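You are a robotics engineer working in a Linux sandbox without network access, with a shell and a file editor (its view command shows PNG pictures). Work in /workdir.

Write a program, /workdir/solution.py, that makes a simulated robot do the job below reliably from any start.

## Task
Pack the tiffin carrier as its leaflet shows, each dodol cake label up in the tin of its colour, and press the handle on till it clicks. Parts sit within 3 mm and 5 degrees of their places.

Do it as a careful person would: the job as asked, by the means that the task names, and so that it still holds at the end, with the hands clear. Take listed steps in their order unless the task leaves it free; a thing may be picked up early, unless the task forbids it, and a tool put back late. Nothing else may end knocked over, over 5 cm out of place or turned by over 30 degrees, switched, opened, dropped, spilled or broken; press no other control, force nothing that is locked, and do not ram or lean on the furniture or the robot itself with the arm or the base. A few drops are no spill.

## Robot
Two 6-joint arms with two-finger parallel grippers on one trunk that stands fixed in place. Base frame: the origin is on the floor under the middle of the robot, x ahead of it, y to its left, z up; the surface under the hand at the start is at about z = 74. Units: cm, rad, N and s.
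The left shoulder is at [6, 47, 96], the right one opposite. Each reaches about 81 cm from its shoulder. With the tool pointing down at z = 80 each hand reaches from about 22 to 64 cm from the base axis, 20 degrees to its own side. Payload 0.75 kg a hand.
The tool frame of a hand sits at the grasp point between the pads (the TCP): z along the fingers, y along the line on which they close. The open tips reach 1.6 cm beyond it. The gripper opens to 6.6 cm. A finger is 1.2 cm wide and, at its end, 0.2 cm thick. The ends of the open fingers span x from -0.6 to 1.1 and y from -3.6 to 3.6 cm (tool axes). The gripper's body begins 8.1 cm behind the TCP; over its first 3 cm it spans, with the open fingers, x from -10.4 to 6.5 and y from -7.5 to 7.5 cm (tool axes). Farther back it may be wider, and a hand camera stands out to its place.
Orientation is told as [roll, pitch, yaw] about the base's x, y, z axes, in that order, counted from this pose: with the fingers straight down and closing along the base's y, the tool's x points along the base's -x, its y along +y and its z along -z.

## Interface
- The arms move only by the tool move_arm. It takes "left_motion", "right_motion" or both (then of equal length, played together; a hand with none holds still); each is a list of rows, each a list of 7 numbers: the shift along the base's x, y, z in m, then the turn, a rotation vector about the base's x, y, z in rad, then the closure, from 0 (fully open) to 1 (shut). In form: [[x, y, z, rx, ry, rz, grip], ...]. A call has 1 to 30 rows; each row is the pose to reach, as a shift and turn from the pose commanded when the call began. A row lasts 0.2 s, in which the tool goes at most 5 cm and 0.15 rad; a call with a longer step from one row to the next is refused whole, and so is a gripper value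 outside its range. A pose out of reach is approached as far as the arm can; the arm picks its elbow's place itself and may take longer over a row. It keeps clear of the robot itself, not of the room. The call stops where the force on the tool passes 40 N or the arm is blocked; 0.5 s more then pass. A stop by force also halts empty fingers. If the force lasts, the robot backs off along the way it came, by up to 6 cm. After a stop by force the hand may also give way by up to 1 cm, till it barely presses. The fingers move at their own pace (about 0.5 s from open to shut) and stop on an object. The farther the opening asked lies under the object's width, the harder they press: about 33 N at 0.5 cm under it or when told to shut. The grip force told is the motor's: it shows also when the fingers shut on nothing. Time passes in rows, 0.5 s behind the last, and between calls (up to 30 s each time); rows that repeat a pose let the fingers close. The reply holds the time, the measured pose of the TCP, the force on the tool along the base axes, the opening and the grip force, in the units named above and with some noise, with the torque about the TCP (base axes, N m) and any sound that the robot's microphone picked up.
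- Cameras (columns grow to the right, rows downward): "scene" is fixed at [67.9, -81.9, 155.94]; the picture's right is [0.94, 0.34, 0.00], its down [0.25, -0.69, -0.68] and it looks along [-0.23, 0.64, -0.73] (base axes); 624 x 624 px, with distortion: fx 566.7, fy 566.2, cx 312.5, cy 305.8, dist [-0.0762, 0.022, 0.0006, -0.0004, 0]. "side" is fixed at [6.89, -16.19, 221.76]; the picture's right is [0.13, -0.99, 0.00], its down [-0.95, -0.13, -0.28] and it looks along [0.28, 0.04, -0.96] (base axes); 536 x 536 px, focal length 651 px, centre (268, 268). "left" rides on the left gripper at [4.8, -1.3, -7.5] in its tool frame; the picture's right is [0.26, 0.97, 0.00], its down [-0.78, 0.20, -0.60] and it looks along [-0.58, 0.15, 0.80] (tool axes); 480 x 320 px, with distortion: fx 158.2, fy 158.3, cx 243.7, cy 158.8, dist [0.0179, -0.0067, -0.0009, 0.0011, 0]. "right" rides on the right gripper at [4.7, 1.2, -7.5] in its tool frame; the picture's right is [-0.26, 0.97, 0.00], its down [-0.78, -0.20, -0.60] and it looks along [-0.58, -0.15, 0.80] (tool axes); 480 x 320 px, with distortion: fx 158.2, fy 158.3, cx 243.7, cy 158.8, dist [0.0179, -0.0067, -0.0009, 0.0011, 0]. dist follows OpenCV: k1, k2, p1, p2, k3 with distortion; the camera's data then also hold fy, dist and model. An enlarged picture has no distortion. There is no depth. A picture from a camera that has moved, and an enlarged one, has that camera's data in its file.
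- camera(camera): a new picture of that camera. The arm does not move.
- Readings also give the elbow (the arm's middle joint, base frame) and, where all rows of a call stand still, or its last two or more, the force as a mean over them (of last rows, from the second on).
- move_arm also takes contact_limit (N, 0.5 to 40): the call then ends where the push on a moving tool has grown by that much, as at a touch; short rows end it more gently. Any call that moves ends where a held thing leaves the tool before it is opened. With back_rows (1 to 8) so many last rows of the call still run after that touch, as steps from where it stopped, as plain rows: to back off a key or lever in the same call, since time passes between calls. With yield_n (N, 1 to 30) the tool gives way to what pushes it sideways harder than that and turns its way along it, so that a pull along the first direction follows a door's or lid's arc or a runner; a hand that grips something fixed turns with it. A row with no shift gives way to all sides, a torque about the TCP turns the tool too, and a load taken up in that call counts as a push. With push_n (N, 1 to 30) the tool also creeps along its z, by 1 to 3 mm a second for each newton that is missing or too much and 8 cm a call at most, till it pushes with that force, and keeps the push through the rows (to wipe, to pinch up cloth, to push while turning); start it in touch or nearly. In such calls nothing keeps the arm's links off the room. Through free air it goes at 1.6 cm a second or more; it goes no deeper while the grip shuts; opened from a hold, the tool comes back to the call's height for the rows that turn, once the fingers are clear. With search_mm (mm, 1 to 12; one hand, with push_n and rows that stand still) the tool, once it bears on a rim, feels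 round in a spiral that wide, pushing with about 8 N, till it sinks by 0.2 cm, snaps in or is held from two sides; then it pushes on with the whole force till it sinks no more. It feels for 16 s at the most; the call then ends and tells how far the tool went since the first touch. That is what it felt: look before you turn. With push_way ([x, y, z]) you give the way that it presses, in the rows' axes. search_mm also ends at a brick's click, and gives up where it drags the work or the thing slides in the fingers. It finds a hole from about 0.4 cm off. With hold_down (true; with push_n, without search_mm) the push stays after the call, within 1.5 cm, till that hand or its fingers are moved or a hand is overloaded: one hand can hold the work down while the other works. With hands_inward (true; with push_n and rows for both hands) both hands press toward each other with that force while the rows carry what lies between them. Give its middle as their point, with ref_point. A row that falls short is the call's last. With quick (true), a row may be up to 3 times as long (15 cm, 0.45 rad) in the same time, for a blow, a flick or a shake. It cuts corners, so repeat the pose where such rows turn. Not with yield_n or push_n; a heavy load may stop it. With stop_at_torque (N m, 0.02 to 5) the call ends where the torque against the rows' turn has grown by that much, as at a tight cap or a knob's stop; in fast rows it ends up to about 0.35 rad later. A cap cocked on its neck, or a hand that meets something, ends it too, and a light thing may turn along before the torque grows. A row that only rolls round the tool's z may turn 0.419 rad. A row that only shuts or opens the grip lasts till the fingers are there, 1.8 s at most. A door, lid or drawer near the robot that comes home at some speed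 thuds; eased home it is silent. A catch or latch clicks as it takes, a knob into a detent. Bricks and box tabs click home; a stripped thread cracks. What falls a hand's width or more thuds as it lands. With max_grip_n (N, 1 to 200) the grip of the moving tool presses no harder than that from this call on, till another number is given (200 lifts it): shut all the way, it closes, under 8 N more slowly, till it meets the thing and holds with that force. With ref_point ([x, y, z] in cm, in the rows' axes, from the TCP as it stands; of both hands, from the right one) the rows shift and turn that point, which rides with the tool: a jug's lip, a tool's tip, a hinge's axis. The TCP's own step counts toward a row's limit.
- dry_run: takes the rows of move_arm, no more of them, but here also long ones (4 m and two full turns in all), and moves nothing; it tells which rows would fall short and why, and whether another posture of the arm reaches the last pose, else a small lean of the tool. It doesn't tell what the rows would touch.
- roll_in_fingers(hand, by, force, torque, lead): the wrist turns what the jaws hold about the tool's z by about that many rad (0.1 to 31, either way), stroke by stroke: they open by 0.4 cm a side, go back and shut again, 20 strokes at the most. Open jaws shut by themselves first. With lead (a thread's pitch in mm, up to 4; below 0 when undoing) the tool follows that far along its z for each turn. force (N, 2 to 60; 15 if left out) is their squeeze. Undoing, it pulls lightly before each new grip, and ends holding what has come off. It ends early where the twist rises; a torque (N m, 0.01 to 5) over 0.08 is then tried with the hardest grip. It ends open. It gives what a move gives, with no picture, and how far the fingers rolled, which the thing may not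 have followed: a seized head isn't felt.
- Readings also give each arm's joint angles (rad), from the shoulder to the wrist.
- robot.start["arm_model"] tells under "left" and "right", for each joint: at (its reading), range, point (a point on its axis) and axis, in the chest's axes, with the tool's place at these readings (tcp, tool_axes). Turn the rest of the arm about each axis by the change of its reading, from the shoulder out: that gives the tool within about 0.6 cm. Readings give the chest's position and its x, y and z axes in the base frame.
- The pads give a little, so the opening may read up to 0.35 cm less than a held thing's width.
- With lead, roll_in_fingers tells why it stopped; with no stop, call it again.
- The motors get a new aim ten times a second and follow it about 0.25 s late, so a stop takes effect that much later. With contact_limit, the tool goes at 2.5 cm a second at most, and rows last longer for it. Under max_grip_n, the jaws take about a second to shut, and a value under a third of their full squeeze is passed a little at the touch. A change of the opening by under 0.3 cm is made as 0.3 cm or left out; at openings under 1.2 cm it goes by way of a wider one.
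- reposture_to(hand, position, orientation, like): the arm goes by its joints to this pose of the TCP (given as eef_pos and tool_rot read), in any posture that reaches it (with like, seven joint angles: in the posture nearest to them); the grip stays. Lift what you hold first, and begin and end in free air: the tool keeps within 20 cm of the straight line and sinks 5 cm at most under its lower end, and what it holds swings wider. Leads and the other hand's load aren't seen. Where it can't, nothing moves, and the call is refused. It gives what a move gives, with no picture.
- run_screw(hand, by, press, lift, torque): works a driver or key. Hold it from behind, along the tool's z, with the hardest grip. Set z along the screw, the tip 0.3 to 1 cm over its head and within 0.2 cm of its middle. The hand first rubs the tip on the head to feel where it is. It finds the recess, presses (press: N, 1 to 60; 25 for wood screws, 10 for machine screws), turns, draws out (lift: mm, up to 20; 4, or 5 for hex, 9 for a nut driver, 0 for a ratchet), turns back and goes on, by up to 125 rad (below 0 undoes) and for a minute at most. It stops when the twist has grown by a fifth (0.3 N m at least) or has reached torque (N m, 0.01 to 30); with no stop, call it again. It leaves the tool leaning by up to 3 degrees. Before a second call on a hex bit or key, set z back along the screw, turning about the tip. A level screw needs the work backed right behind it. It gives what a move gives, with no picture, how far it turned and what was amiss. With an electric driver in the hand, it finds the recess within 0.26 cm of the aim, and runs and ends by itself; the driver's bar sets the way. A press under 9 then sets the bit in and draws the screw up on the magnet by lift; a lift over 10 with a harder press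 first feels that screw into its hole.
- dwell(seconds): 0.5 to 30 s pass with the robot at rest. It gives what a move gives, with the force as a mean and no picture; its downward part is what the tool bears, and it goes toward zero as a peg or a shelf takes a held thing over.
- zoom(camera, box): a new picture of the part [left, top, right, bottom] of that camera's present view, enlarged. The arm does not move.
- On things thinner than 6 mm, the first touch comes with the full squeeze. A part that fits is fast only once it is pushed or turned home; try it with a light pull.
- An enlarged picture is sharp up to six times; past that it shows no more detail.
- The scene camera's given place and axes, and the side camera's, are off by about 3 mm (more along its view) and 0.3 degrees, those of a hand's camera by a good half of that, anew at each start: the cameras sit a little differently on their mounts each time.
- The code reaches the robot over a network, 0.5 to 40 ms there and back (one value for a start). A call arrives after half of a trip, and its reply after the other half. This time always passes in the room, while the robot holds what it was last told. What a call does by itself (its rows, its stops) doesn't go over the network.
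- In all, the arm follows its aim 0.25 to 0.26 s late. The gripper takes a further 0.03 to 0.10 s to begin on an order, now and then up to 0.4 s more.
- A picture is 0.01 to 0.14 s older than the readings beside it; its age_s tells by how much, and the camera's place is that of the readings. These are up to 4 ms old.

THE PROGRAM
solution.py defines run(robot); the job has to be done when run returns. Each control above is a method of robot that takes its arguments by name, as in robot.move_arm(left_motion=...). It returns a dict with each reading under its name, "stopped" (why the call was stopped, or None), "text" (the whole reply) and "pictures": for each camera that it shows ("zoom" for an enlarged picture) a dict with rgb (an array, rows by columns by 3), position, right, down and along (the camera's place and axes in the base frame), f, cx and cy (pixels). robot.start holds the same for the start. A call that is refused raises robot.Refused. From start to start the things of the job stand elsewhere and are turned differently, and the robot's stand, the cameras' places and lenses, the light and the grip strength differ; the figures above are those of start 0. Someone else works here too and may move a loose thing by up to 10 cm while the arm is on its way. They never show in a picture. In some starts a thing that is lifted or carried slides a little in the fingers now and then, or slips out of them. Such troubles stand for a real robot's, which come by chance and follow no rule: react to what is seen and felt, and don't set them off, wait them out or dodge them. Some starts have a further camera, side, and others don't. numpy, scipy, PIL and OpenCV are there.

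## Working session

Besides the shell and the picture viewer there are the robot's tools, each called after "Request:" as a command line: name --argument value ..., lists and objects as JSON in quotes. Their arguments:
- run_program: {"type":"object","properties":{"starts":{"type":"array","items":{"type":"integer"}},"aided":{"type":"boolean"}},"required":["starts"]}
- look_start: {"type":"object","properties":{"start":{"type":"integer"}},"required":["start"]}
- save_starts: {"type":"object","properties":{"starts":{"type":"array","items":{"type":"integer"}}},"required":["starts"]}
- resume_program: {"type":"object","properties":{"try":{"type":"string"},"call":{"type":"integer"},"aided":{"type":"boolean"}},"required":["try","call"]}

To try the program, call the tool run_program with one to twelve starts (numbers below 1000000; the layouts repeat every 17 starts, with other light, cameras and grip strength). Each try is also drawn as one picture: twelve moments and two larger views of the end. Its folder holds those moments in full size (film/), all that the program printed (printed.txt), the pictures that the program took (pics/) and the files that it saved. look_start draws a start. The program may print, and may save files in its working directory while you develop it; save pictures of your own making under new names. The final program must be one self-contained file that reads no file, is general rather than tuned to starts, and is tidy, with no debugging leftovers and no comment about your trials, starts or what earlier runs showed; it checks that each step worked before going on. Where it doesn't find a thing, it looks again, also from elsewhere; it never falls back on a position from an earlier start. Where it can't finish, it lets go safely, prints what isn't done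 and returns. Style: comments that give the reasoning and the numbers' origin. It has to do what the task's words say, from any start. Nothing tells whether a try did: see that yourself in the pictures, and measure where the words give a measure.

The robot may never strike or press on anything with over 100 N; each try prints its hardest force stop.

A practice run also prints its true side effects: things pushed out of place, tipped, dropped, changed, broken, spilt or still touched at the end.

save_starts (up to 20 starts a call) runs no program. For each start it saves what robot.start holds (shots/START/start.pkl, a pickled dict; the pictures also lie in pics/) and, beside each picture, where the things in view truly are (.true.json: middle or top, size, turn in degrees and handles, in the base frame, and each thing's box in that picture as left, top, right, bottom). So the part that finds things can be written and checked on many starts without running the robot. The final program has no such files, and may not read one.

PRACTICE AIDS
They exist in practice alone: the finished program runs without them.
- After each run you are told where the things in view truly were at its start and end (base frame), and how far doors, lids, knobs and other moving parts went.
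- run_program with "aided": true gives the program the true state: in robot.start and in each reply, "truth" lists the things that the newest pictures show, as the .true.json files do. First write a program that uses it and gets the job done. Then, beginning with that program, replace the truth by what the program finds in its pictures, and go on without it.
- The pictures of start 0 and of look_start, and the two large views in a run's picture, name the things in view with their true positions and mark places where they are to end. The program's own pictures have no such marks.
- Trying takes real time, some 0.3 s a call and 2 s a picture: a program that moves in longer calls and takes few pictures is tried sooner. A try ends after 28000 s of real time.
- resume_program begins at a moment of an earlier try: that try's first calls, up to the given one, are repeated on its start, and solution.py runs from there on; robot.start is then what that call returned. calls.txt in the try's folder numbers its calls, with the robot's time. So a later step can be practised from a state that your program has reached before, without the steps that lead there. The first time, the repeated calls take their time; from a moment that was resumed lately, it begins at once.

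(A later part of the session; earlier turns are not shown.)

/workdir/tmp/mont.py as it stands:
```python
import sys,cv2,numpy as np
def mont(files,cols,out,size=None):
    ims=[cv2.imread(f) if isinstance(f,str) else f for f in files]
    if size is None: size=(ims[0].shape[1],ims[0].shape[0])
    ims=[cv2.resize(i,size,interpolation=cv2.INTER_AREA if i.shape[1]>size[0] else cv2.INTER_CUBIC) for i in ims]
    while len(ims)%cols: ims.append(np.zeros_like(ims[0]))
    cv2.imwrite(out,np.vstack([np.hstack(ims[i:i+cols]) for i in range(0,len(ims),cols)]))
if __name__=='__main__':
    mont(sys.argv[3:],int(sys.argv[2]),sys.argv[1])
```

View /workdir/tmp/m1.png

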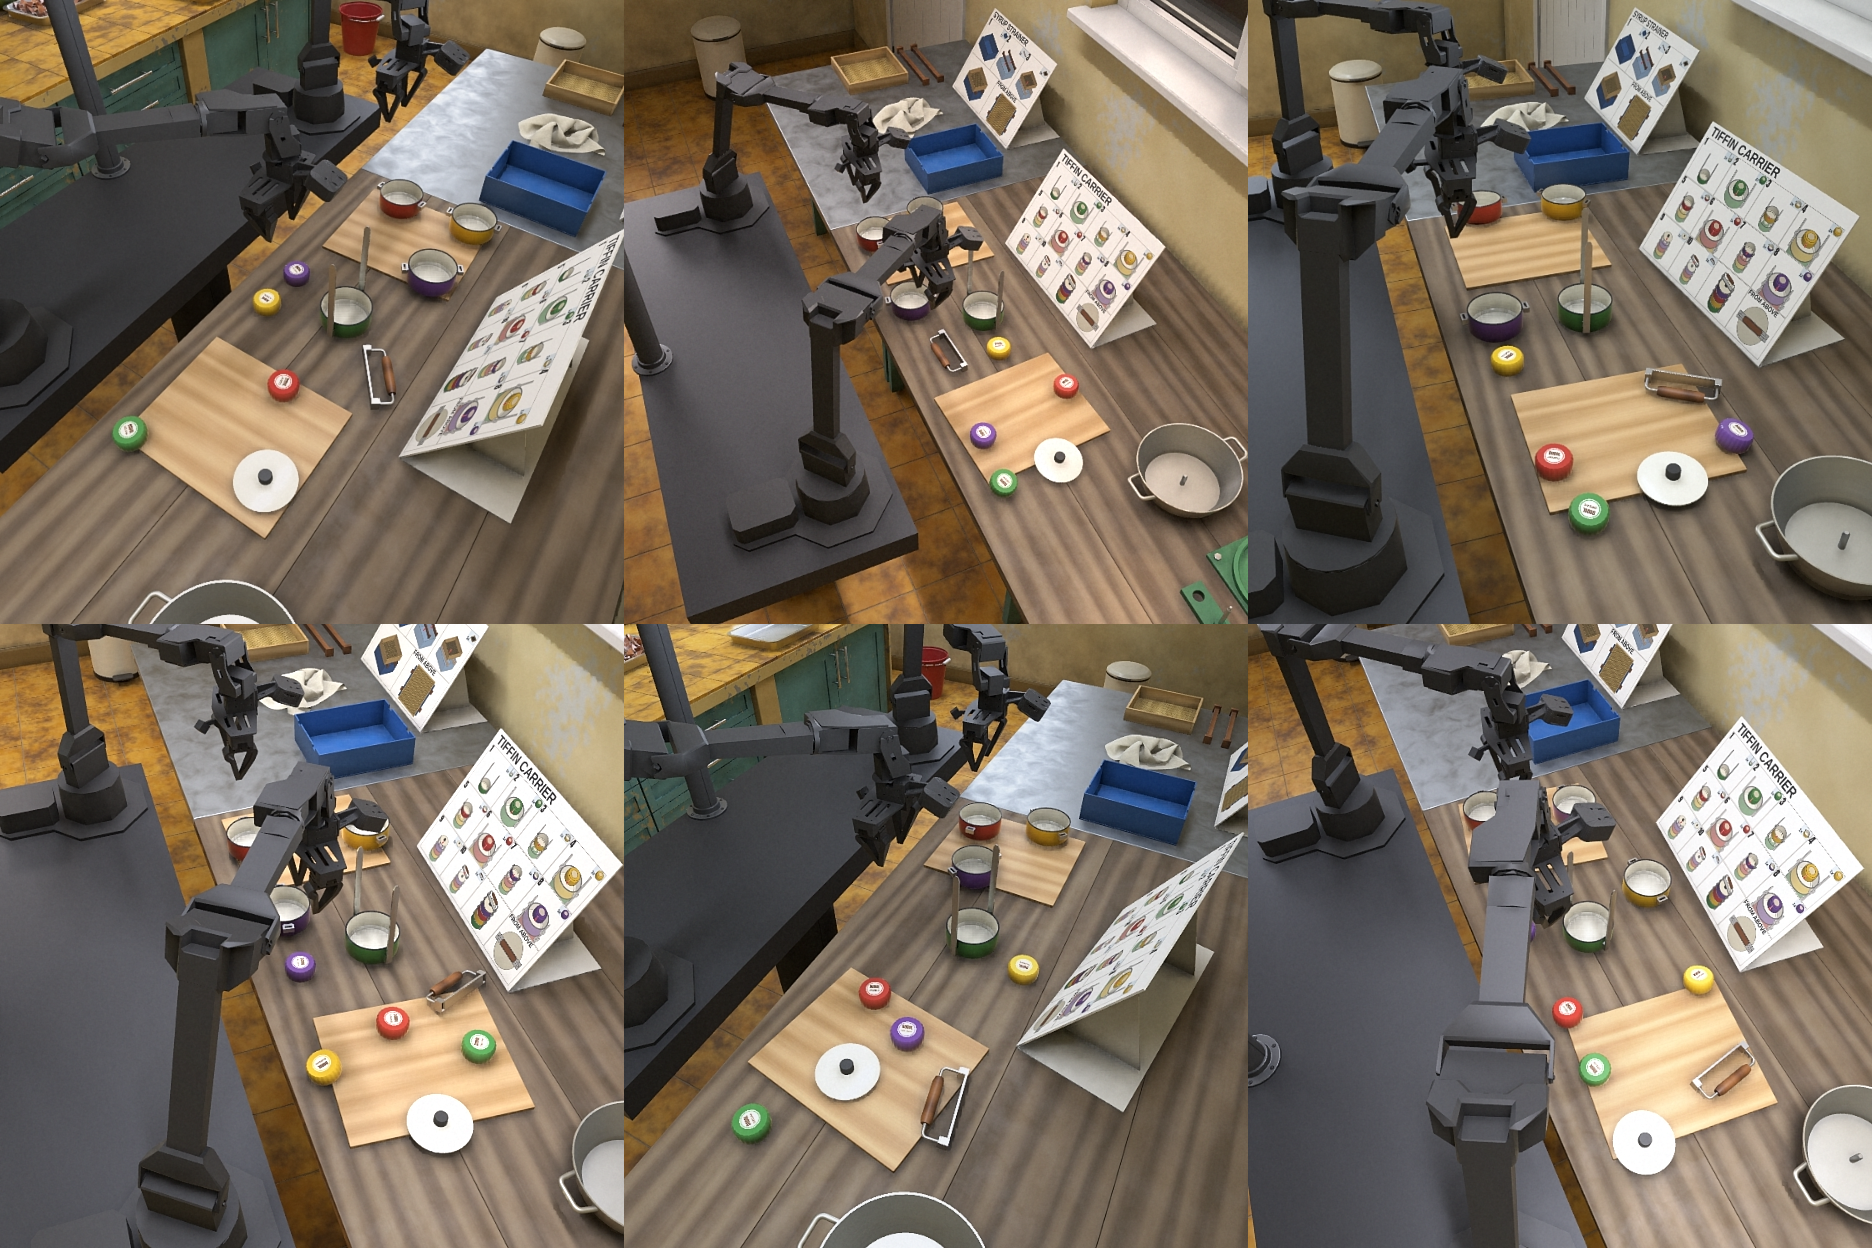

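View /workdir/tmp/m2.png

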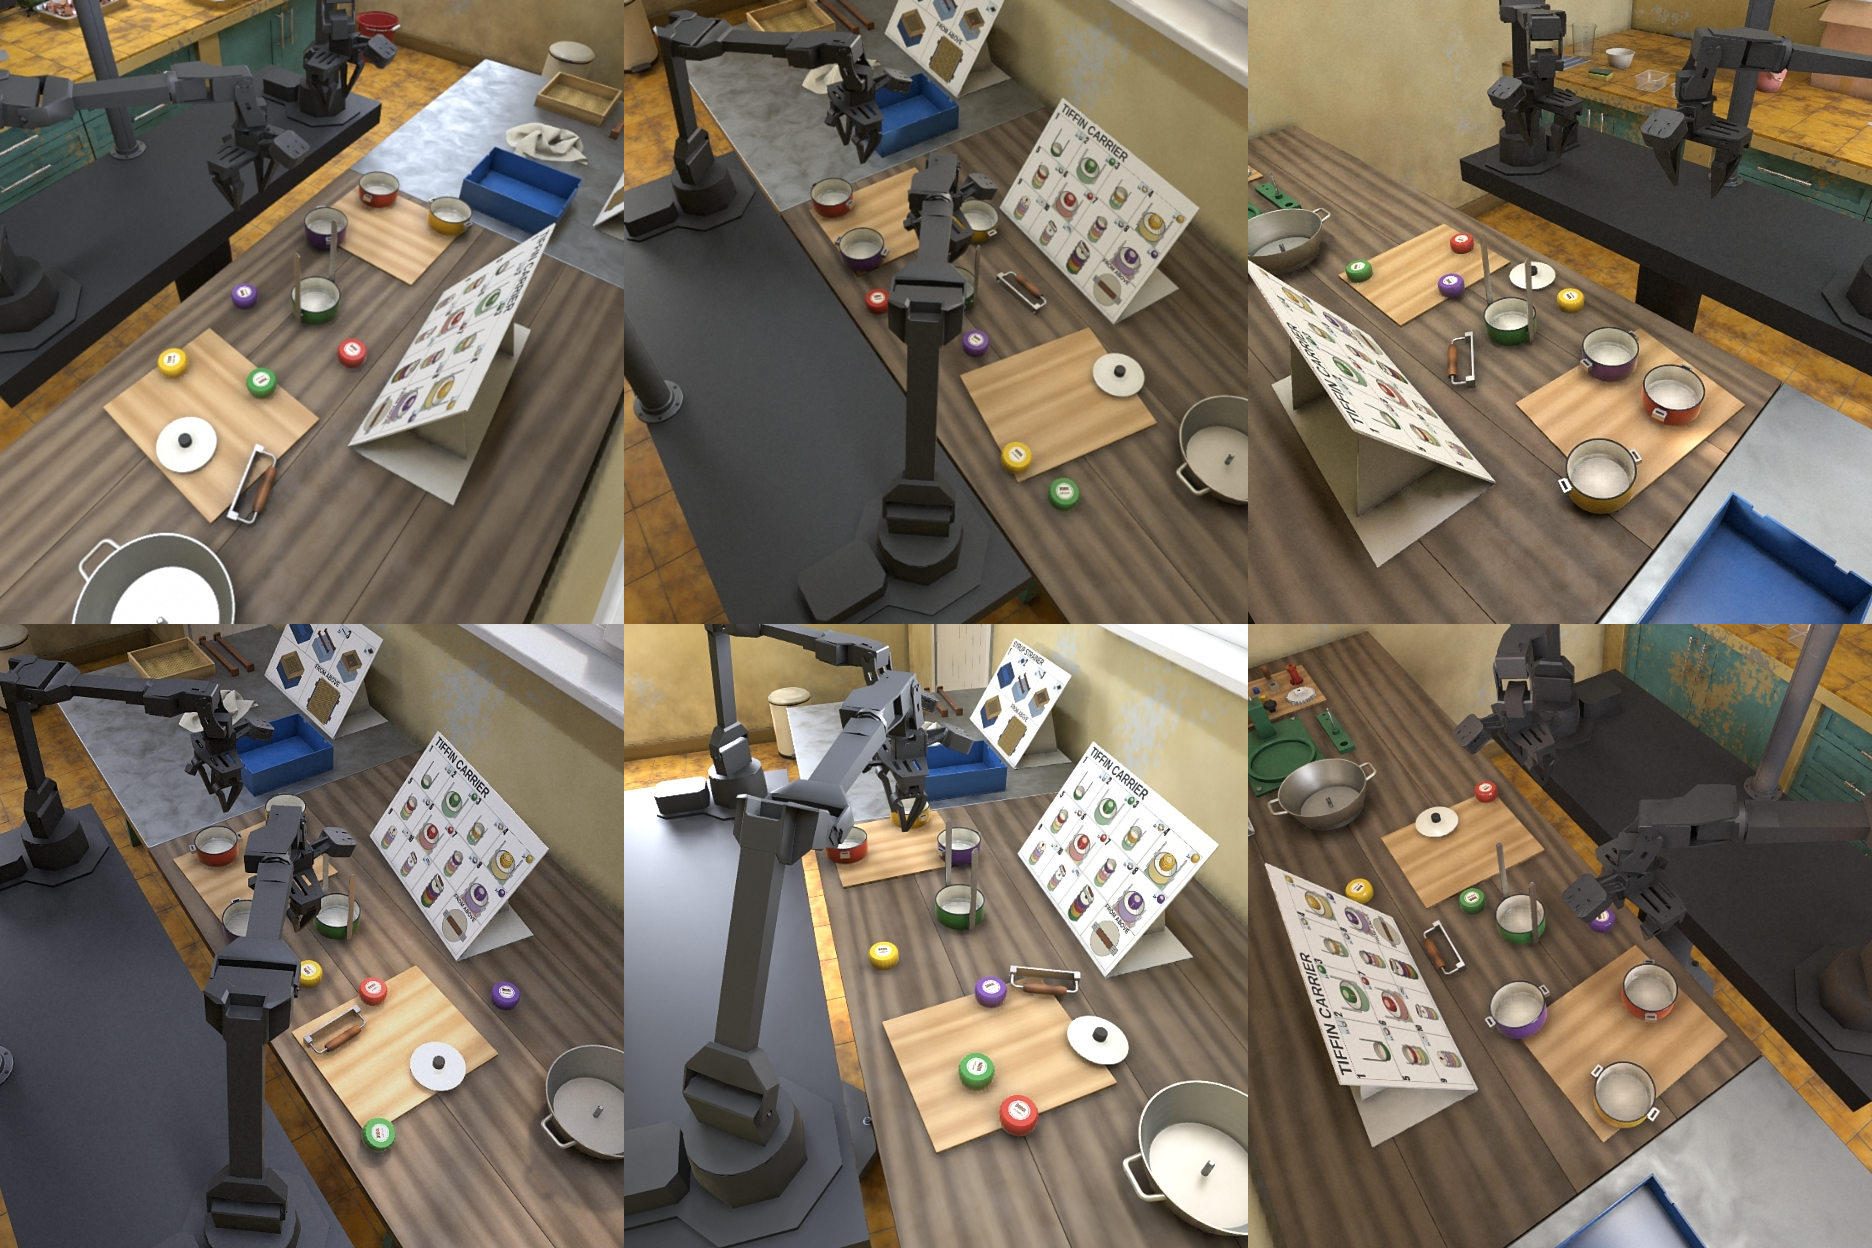

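View /workdir/tmp/m3.png

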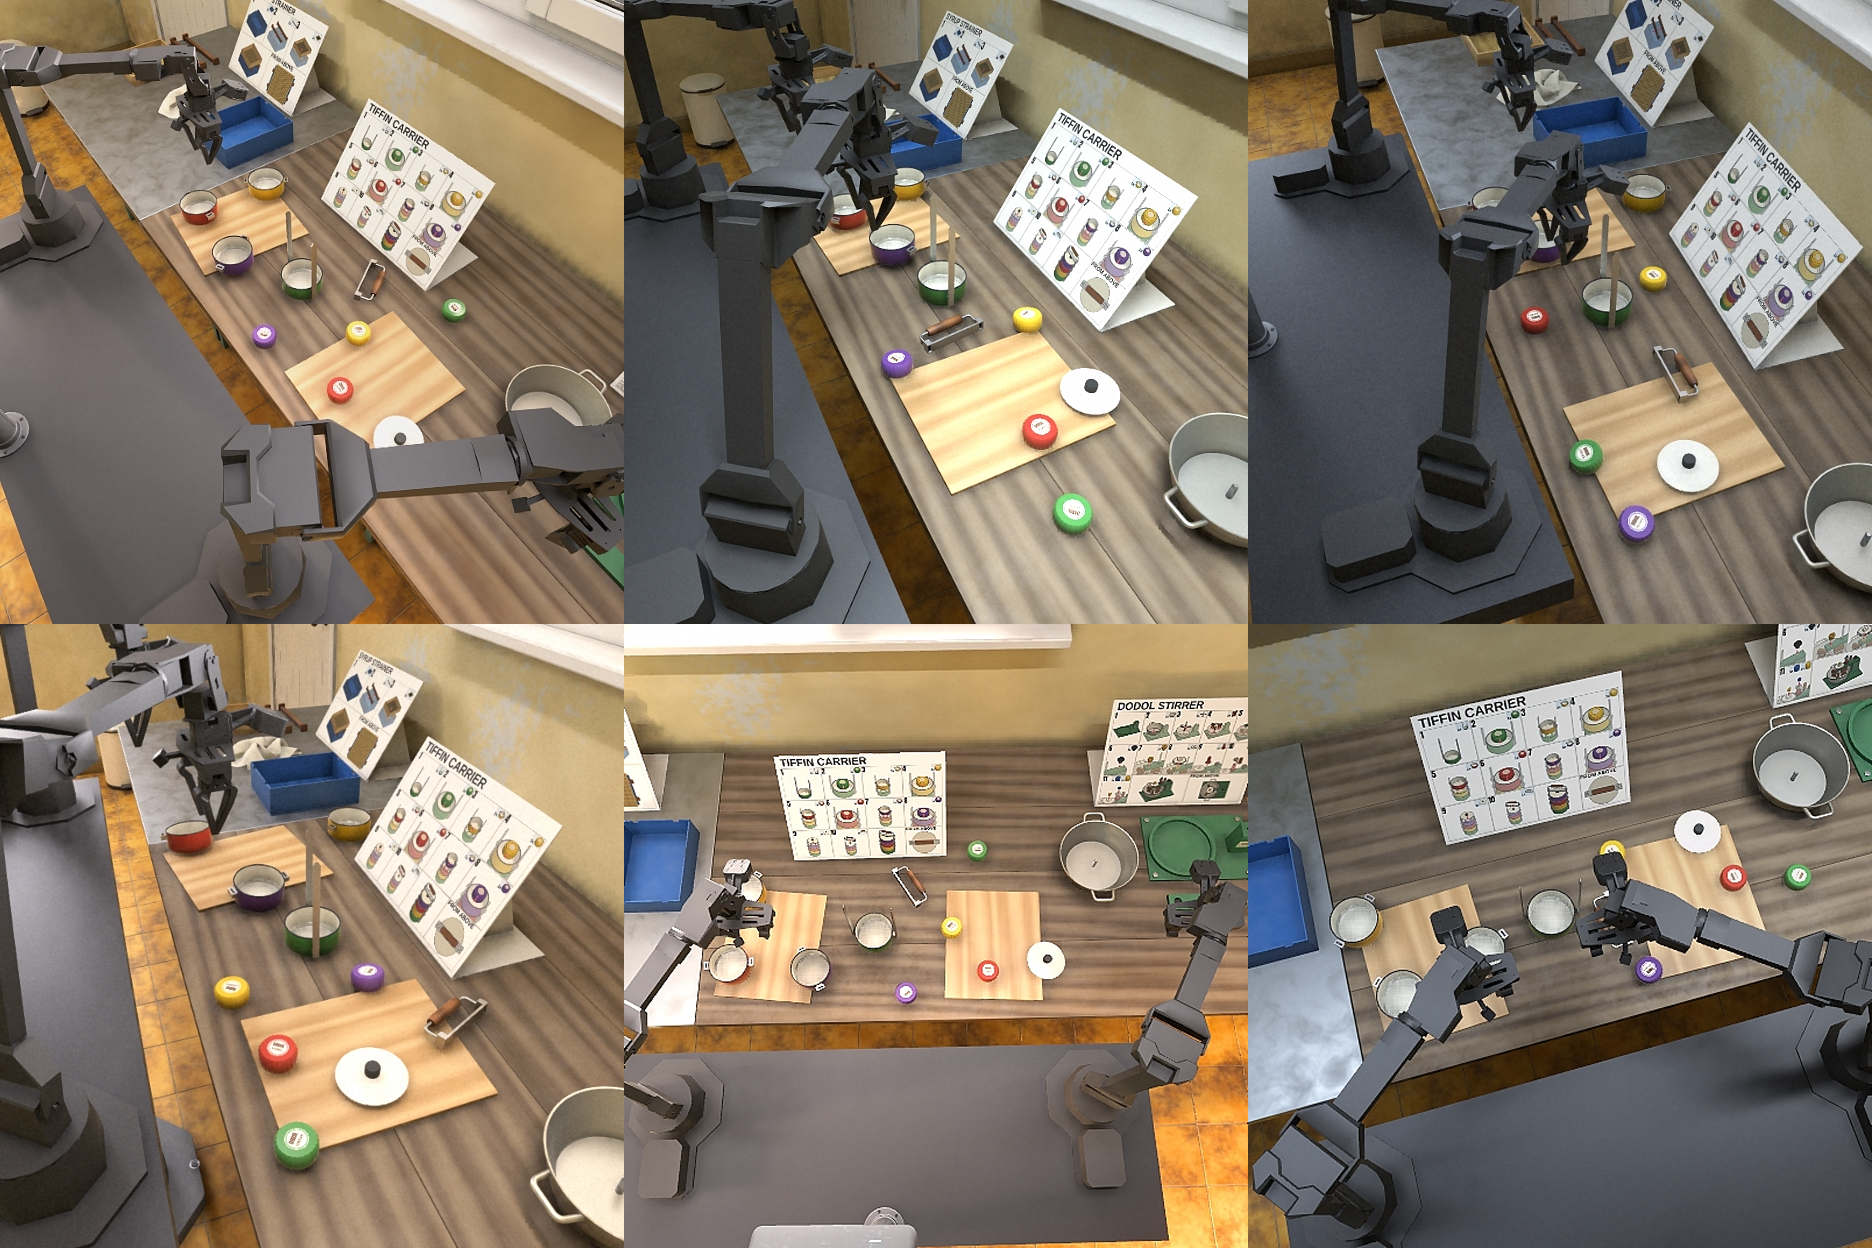

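```bash
cd /workdir; cat > solution.py <<'E'
import numpy as np, cv2
def proj(c,p):
    d=np.asarray(p,float)-c['position']
    x=d@c['right']/(d@c['along']); y=d@c['down']/(d@c['along'])
    if 'dist' in c:
        k=c['dist']; r=x*x+y*y; s=1+k[0]*r+k[1]*r*r
        x,y=x*s,y*s
    return c['f']*x+c['cx'], c['f']*y+c['cy']
def run(robot):
    P=robot.start['pictures']
    T={t['name']:t for t in robot.start['truth']}
    print(robot.start['truth'])
    r=robot.zoom(camera='side',box=[140,120,330,250])
    print(r['text']); print({k:(v if k!='rgb' else v.shape) for k,v in r['pictures']['zoom'].items()})
    robot.zoom(camera='side',box=[140,180,240,250])
    robot.zoom(camera='side',box=[230,180,330,250])
    for cam in ('scene','side'):
        for n,w in (('green tiffin tin',14),('tiffin handle',8),('purple tiffin tin',8),('tiffin lid',7),('red dodol cake',6)):
            c=P[cam]; u,v=proj(c,T[n]['centre']); d=np.linalg.norm(np.array(T[n]['centre'])-c['position'])
            h=w*c['f']/d
            r=robot.zoom(camera=cam,box=[int(u-h),int(v-h),int(u+h),int(v+h)])
            print(cam,n,2*h,{k:(v if k!='rgb' else v.shape) for k,v in r['pictures']['zoom'].items()}, r['time'] if 'time' in r else None)
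E
```

```text
(no output)
```

Request:
run_program --starts '[13]' --aided true

```text
start 13: the program ran to its end; ended at 0 s after 13 calls; force stops 0; side effects: none; picture: runs/002_start13/film.png
truly, at the start (base frame, cm): green tiffin tin middle [48.9, 3.6, 83.9], turned -96.0 degrees; green dodol cake middle [72.8, -24.6, 75.3], turned 87.0 degrees; yellow tiffin tin middle [60.8, 37.9, 77.0], turned -34.0 degrees; yellow dodol cake middle [50.1, -16.7, 76.1], turned -43.0 degrees; red tiffin tin middle [40.7, 40.2, 77.0], turned -86.0 degrees; red dodol cake middle [38.0, -25.7, 76.1], turned -95.0 degrees; purple tiffin tin middle [39.1, 19.4, 77.0], turned -153.0 degrees; purple dodol cake middle [32.8, -4.6, 75.3], turned 126.0 degrees; tiffin lid middle [40.8, -41.1, 76.0], turned 104.0 degrees; tiffin handle middle [63.1, -6.2, 75.0], turned 31.0 degrees; tiffin tin board middle [47.0, 30.7, 74.4], turned -96.0 degrees; stirrer pan middle [68.0, -56.5, 77.6], turned -90.0 degrees
truly, at the end (base frame, cm): green tiffin tin middle [48.9, 3.6, 83.9], turned -96.0 degrees; green dodol cake middle [72.8, -24.6, 75.3], turned 87.0 degrees; yellow tiffin tin middle [60.8, 37.9, 77.0], turned -34.0 degrees; yellow dodol cake middle [50.1, -16.7, 76.1], turned -43.0 degrees; red tiffin tin middle [40.7, 40.2, 77.0], turned -86.0 degrees; red dodol cake middle [38.0, -25.7, 76.1], turned -95.0 degrees; purple tiffin tin middle [39.1, 19.4, 77.0], turned -153.0 degrees; purple dodol cake middle [32.8, -4.6, 75.3], turned 126.0 degrees; tiffin lid middle [40.8, -41.1, 76.0], turned 104.0 degrees; tiffin handle middle [63.1, -6.2, 75.0], turned 31.0 degrees; tiffin tin board middle [47.0, 30.7, 74.4], turned -96.0 degrees;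 stirrer pan middle [68.0, -56.5, 77.6], turned -90.0 degrees
7942]), 'f': 4916.9, 'cx': -263.1, 'cy': 535.7, 'age_s': 0.085, 'rgb': (624, 624, 3)} None
scene purple tiffin tin 63.007645467227604 {'position': array([  3.38, -63.16, 171.75]), 'right': array([ 0.8097, -0.5868,  0.    ]), 'down': array([-0.4661, -0.6431, -0.6076]), 'along': array([ 0.3566,  0.492 , -0.7942]), 'f': 5049.1, 'cx': 1080.1, 'cy': 798.8, 'age_s': 0.105, 'rgb': (624, 624, 3)} None
scene tiffin lid 68.50697290435058 {'position': array([  3.38, -63.16, 171.75]), 'right': array([ 0.8097, -0.5868,  0.    ]), 'down': array([-0.4661, -0.6431, -0.6076]), 'along': array([ 0.3566,  0.492 , -0.7942]), 'f': 4542.3, 'cx': -472.5, 'cy': -888.9, 'age_s': 0.101, 'rgb': (624, 624, 3)} None
scene red dodol cake 56.955335431238 {'position': array([  3.38, -63.16, 171.75]), 'right': array([ 0.8097, -0.5868,  0.    ]), 'down': array([-0.4661, -0.6431, -0.6076]), 'along': array([ 0.3566,  0.492 , -0.7942]), 'f': 5581.7, 'cx': -4.2, 'cy': -621.3, 'age_s': 0.088, 'rgb': (624, 624, 3)} None
side green tiffin tin 95.35622767143846 {'position': array([ -3.53, -11.26, 223.45]), 'right': array([-0.0245, -0.9997,  0.    ]), 'down': array([-0.9442,  0.0231, -0.3285]), 'along': array([ 0.3285, -0.008 , -0.9445]), 'f': 2848.4, 'cx': 577.9, 'cy': 335.0, 'age_s': 0.086, 'rgb': (536, 536, 3)} None
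side tiffin handle 50.143714161689665 {'position': array([ -3.53, -11.26, 223.45]), 'right': array([-0.0245, -0.9997,  0.    ]), 'down': array([-0.9442,  0.0231, -0.3285]), 'along': array([ 0.3285, -0.008 , -0.9445]), 'f': 5361.8, 'cx': 494.0, 'cy': 740.9, 'age_s': 0.106, 'rgb': (536, 536, 3)} None
side purple tiffin tin 52.46966569490577 {'position': array([ -3.53, -11.26, 223.45]), 'right': array([-0.0245, -0.9997,  0.    ]), 'down': array([-0.9442,  0.0231, -0.3285]), 'along': array([ 0.3285, -0.008 , -0.9445]), 'f': 5258.7, 'cx': 1370.9, 'cy': -20.6, 'age_s': 0.093, 'rgb': (536, 536, 3)} None
side tiffin lid 45.54353530842026 {'position': array([ -3.53, -11.26, 223.45]), 'right': array([-0.0245, -0.9997,  0.    ]), 'down': array([-0.9442,  0.0231, -0.3285]), 'along': array([ 0.3285, -0.008 , -0.9445]), 'f': 5944.6, 'cx': -833.1, 'cy': 46.6, 'age_s': 0.103, 'rgb': (536, 536, 3)} None
side red dodol cake 39.815254610033755 {'position': array([ -3.53, -11.26, 223.45]), 'right': array([-0.0245, -0.9997,  0.    ]), 'down': array([-0.9442,  0.0231, -0.3285]), 'along': array([ 0.3285, -0.008 , -0.9445]), 'f': 6836.3, 'cx': -321.6, 'cy': -120.6, 'age_s': 0.099, 'rgb': (536, 536, 3)} None
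```

```bash
cd /workdir; ls -R runs/002_start13; cat runs/002_start13/calls.txt | head -20; head -c 3000 runs/002_start13/printed.txt; python3 tmp/mont.py tmp/m1.png 3 runs/002_start13/pics/00[1-3]_*.png
```

```text
runs/002_start13:
calls.txt
film
film.png
pics
printed.txt
solution.py

runs/002_start13/film:
00_0s.png
01_0s.png
02_0s.png
03_0s.png
04_0s.png
05_0s.png
06_0s.png
07_0s.png
08_0s.png
09_0s.png
10_0s.png
11_0s.png

runs/002_start13/pics:
000_left.json
000_left.png
000_right.json
000_right.png
000_scene.json
000_scene.png
000_side.json
000_side.png
001_zoom.json
001_zoom.png
002_zoom.json
002_zoom.png
003_zoom.json
003_zoom.png
004_zoom.json
004_zoom.png
005_zoom.json
005_zoom.png
006_zoom.json
006_zoom.png
007_zoom.json
007_zoom.png
008_zoom.json
008_zoom.png
009_zoom.json
009_zoom.png
010_zoom.json
010_zoom.png
011_zoom.json
011_zoom.png
012_zoom.json
012_zoom.png
013_zoom.json
013_zoom.png
1 0.1 s zoom
2 0.1 s zoom
3 0.1 s zoom
4 0.1 s zoom
5 0.1 s zoom
6 0.1 s zoom
7 0.2 s zoom
8 0.2 s zoom
9 0.2 s zoom
10 0.2 s zoom
11 0.2 s zoom
12 0.3 s zoom
13 0.3 s zoom
[{'name': 'green tiffin tin', 'centre': [48.9, 3.6, 83.9], 'size': [11.7, 9.9, 19.9], 'yaw': -96.0, 'tilt': 0, 'foot_top_z': [74.0, 93.9]}, {'name': 'green dodol cake', 'centre': [72.8, -24.6, 75.3], 'size': [5.6, 5.6, 2.6], 'yaw': 87.0, 'tilt': 0, 'foot_top_z': [74.0, 76.6]}, {'name': 'yellow tiffin tin', 'centre': [60.8, 37.9, 77.0], 'size': [12.5, 9.9, 4.5], 'yaw': -34.0, 'tilt': 0, 'foot_top_z': [74.8, 79.3]}, {'name': 'yellow dodol cake', 'centre': [50.1, -16.7, 76.1], 'size': [5.6, 5.6, 2.6], 'yaw': -43.0, 'tilt': 0, 'foot_top_z': [74.8, 77.4]}, {'name': 'red tiffin tin', 'centre': [40.7, 40.2, 77.0], 'size': [12.5, 9.9, 4.5], 'yaw': -86.0, 'tilt': 0, 'foot_top_z': [74.8, 79.3]}, {'name': 'red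 dodol cake', 'centre': [38.0, -25.7, 76.1], 'size': [5.6, 5.6, 2.6], 'yaw': -95.0, 'tilt': 0, 'foot_top_z': [74.8, 77.4]}, {'name': 'purple tiffin tin', 'centre': [39.1, 19.4, 77.0], 'size': [12.5, 9.9, 4.5], 'yaw': -153.0, 'tilt': 0, 'foot_top_z': [74.8, 79.3]}, {'name': 'purple dodol cake', 'centre': [32.8, -4.6, 75.3], 'size': [5.6, 5.6, 2.6], 'yaw': 126.0, 'tilt': 0, 'foot_top_z': [74.0, 76.6]}, {'name': 'tiffin lid', 'centre': [40.8, -41.1, 76.0], 'size': [10.1, 10.1, 2.8], 'yaw': 104.0, 'tilt': 8, 'foot_top_z': [73.7, 78.3]}, {'name': 'tiffin handle', 'centre': [63.1, -6.2, 75.0], 'size': [12.5, 2.0, 4.9], 'yaw': 31.0, 'tilt': 92, 'foot_top_z': [73.8, 76.1]}, {'name': 'tiffin tin board', 'centre': [47.0, 30.7, 74.4], 'size': [25.0, 30.0, 0.8], 'yaw': -96.0, 'tilt': 0, 'foot_top_z': [74.0, 74.8]}, {'name': 'stirrer pan', 'centre': [68.0, -56.5, 77.6], 'size': [20.7, 26.9, 7.2], 'yaw': -90.0, 'tilt': 0, 'foot_top_z': [74.0, 81.2]}]
2.82 times; it has an f, cx and cy of its own
{'position': array([ -3.53, -11.26, 223.45]), 'right': array([-0.0245, -0.9997,  0.    ]), 'down': array([-0.9442,  0.0231, -0.3285]), 'along': array([ 0.3285, -0.008 , -0.9445]), 'f': 1439.2, 'cx': 361.1, 'cy': 502.1, 'age_s': 0.093, 'rgb': (536, 536, 3)}
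scene green tiffin tin 120.69462780967554 {'position': array([  3.38, -63.16, 171.75]), 'right': array([ 0.8097, -0.5868,  0.    ]), 'down': array([-0.4661, -0.6431, -0.6076]), 'along': array([ 0.3566,  0.492 , -0.7942]), 'f': 2638.0, 'cx': 366.0, 'cy': 556.0, 'age_s': 0.098, 'rgb': (624, 624, 3)} None
scene tiffin handle 64.73370199568608 {'position': array([  3.38, -63.16, 171.75]), 'right': array([ 0.8097, -0.5868,  0.    ]), 'down': array([-0.4661, -0.6431, -0.6076]), 'along': array([ 0.3566,  0.492 , -0.7942]), 'f': 4916.9, 'cx': -263.1, 'cy': 535.7, 'age_s': 0.085, 'rgb': (624, 624, 3)} None
scene purple tiffin tin 63.007645467227604 {'position': array([  3.38, -63.16, 171.75]), 'right': array([ 0.8097, -0.5868,  0.    ]), 'down': array([-0.4661, -0.6431, -0.6076]), 'along': array([ 0.3566,  0.492 , -0.7942]), 'f': 5049.1, 'cx': 1080.1, 'cy': 798.8, 'age_s': 0.105, 'rgb': (624, 624, 3)} None
scene tiffin lid 68.50697290435058 {'position': array([  3.38, -63.16, 171.75]), 'right': array([ 0.8097, -0.5868,  0.    ]), '
```

View /workdir/tmp/m1.png

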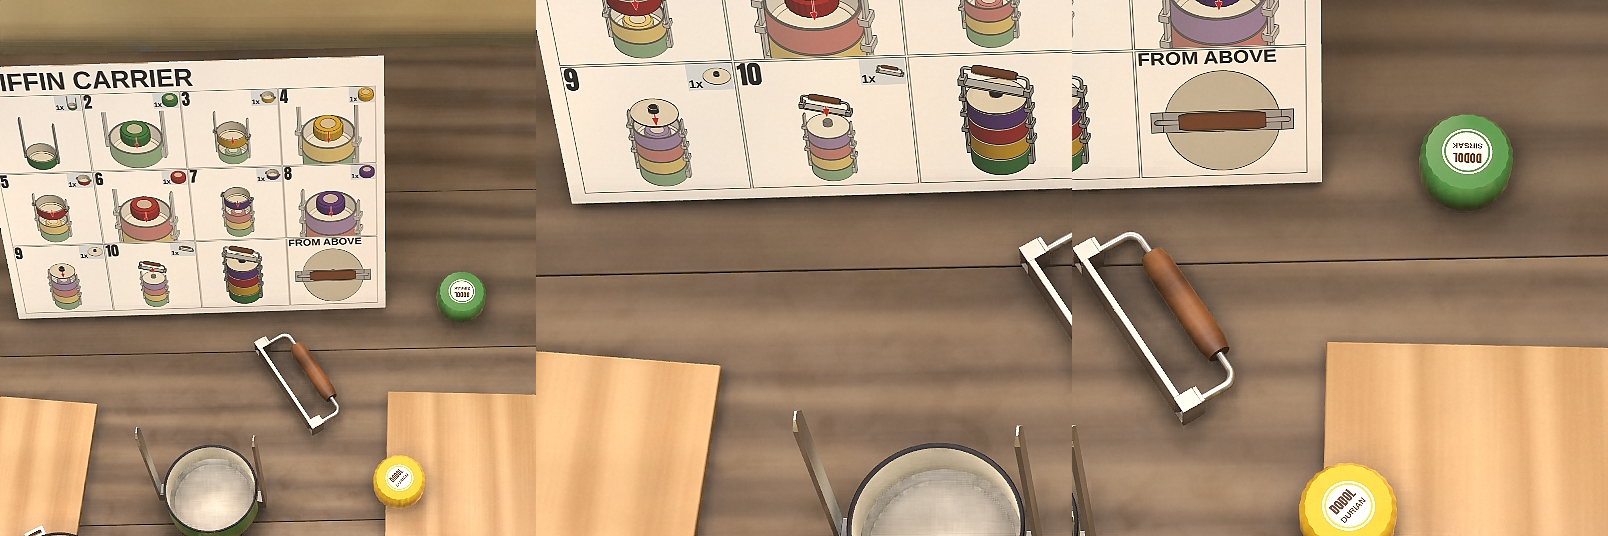

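```bash
cd /workdir; python3 tmp/mont.py tmp/m2.png 3 runs/002_start13/pics/00[4-9]_*.png runs/002_start13/pics/01[0-2]_*.png
```

```text
(no output)
```

View /workdir/tmp/m2.png

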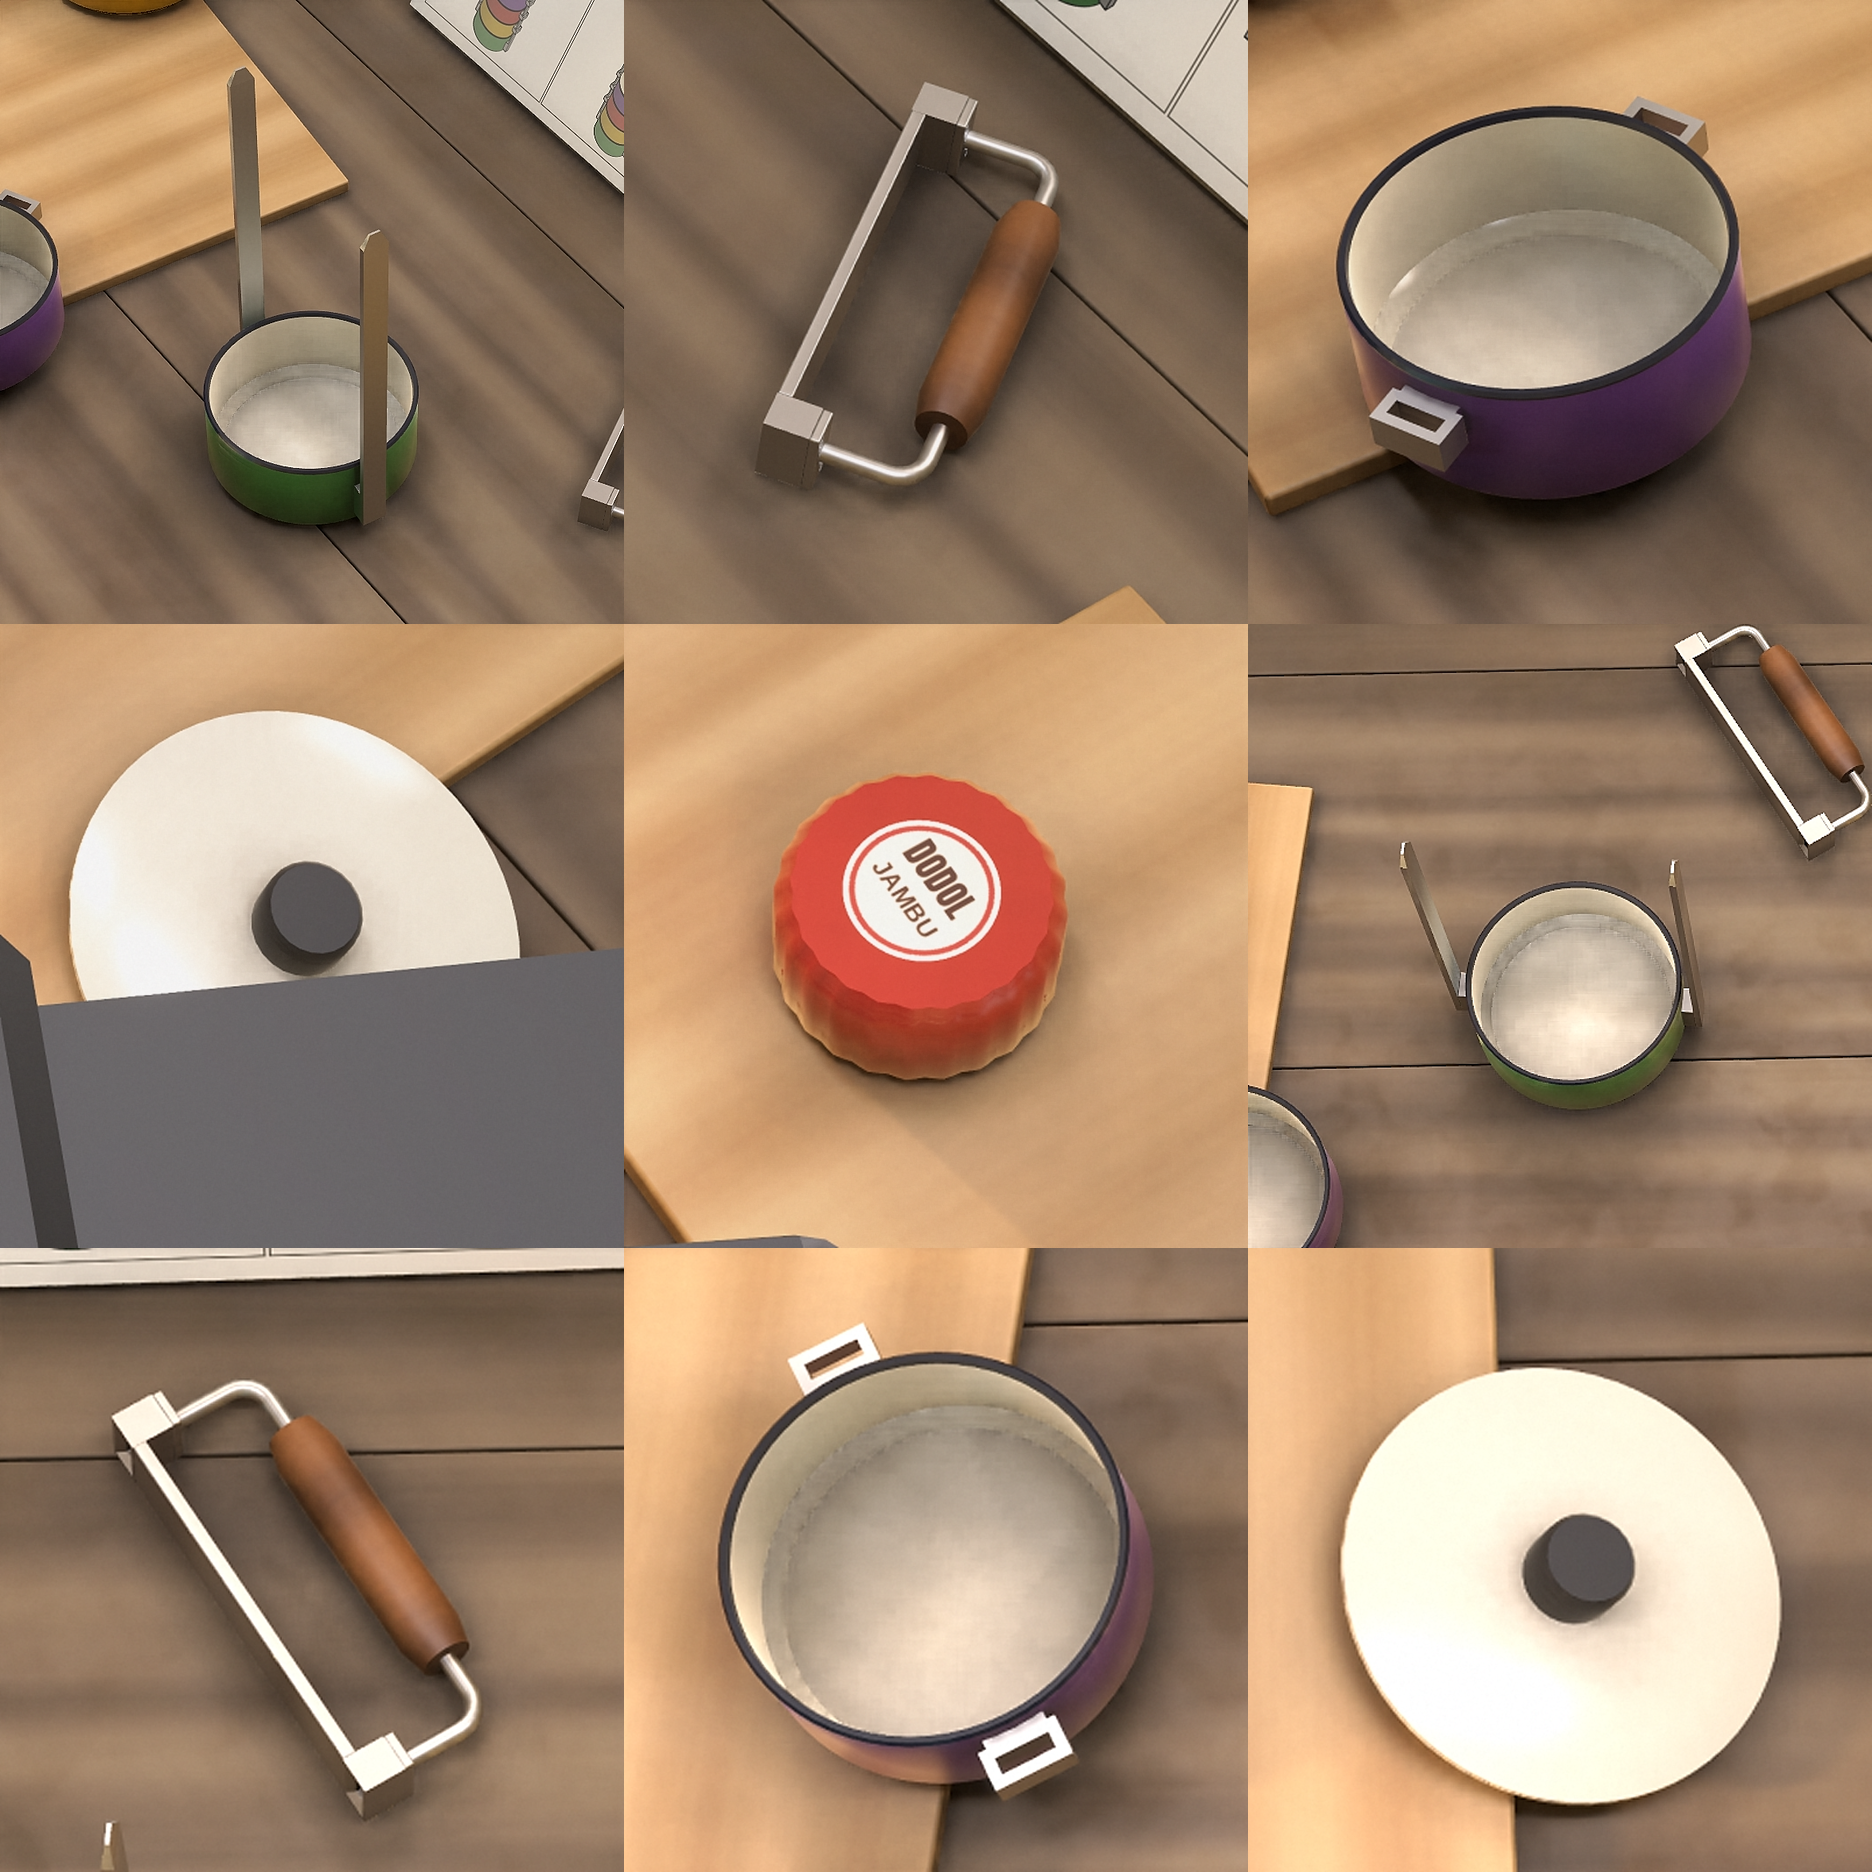

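```bash
cd /workdir; cat > tmp/base0.py <<'E'
import numpy as np, cv2, pickle, time, os
from scipy.spatial.transform import Rotation as Rot
R0=np.diag([-1.,1,-1])
def Rof(rpy): return Rot.from_euler('xyz',rpy).as_matrix()@R0
def proj(c,p):
    d=np.asarray(p,float)-c['position']
    x=d@c['right']/(d@c['along']); y=d@c['down']/(d@c['along'])
    if 'dist' in c:
        k=c['dist']; r=x*x+y*y; s=1+k[0]*r+k[1]*r*r
        x,y=x*s,y*s
    return c['f']*x+c['cx'], c['f']*y+c['cy']
LOG=[]
class Arm:
    def __init__(s,robot,h):
        s.r=robot;s.h=h;s.last=robot.start
        s.p=np.array(robot.start[h+'_eef_pos'],float);s.R=Rof(robot.start[h+'_tool_rot']);s.g=0.
    def go(s,p=None,R=None,g=None,step=3.,hold=0,**kw):
        p=s.p if p is None else np.array(p,float);R=s.R if R is None else R;g=s.g if g is None else g
        rv=Rot.from_matrix(R@s.R.T).as_rotvec();d=p-s.p
        n=int(min(30-hold,max(1,np.ceil(max(np.linalg.norm(d)/step,np.linalg.norm(rv)/.13)))))
        rows=[[*(d*i/n/100),*(rv*i/n),g] for i in range(1,n+1)]
        rows+= [rows[-1]]*hold
        t=time.time()
        r=getattr(s.r,'move_arm')(**{s.h+'_motion':[[float(x) for x in w] for w in rows]},**kw)
        s.p,s.R,s.g=p,R,g;s.last=r
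        LOG.append(dict(h=s.h,p=p,R=R,g=g,r={k:v for k,v in r.items() if k!='pictures'},wall=time.time()-t))
        return r
    @property
    def pos(s): return np.array(s.last[s.h+'_eef_pos'])
    @property
    def rot(s): return Rof(s.last[s.h+'_tool_rot'])
    def show(s,tag=''):
        print(tag,s.h,'cmd',s.p.round(2),'err',(s.pos-s.p).round(2),'rerr',np.degrees(Rot.from_matrix(s.rot@s.R.T).as_rotvec()).round(2),'F',s.last[s.h+'_wrist_force'],s.last['stopped'],s.last['time'])
def zoom_at(robot,cam,p,w,c=None):
    c=c or robot.start['pictures'][cam]; u,v=proj(c,p); d=np.linalg.norm(np.array(p)-c['position']); h=w*c['f']/d
    return robot.zoom(camera=cam,box=[int(u-h),int(v-h),int(u+h),int(v+h)])
E
cat tmp/base0.py > solution.py; cat >> solution.py <<'E'
def run(robot):
    print(os.getcwd())
    L=Arm(robot,'left');R=Arm(robot,'right')
    r=L.go([42,15,100],Rof([0,0,0]));print(r['text']);print(r.keys(),r['pictures'].keys(),LOG[-1]['wall'])
    L.show()
    for i in range(2): L.go();L.show('hold')
    r=robot.dwell(seconds=5);L.last=r;L.show('dwell')
    for ax in range(3):
        e=np.eye(3)[ax]
        for d in [.2]*5+[-.2]*8+[.2]*3:
            L.go(L.p+d*e);L.show(f'ax{ax} {d}')
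    pickle.dump(LOG,open('log.pkl','wb'))
    print([round(l['wall'],2) for l in LOG])
E
```

```text
(no output)
```

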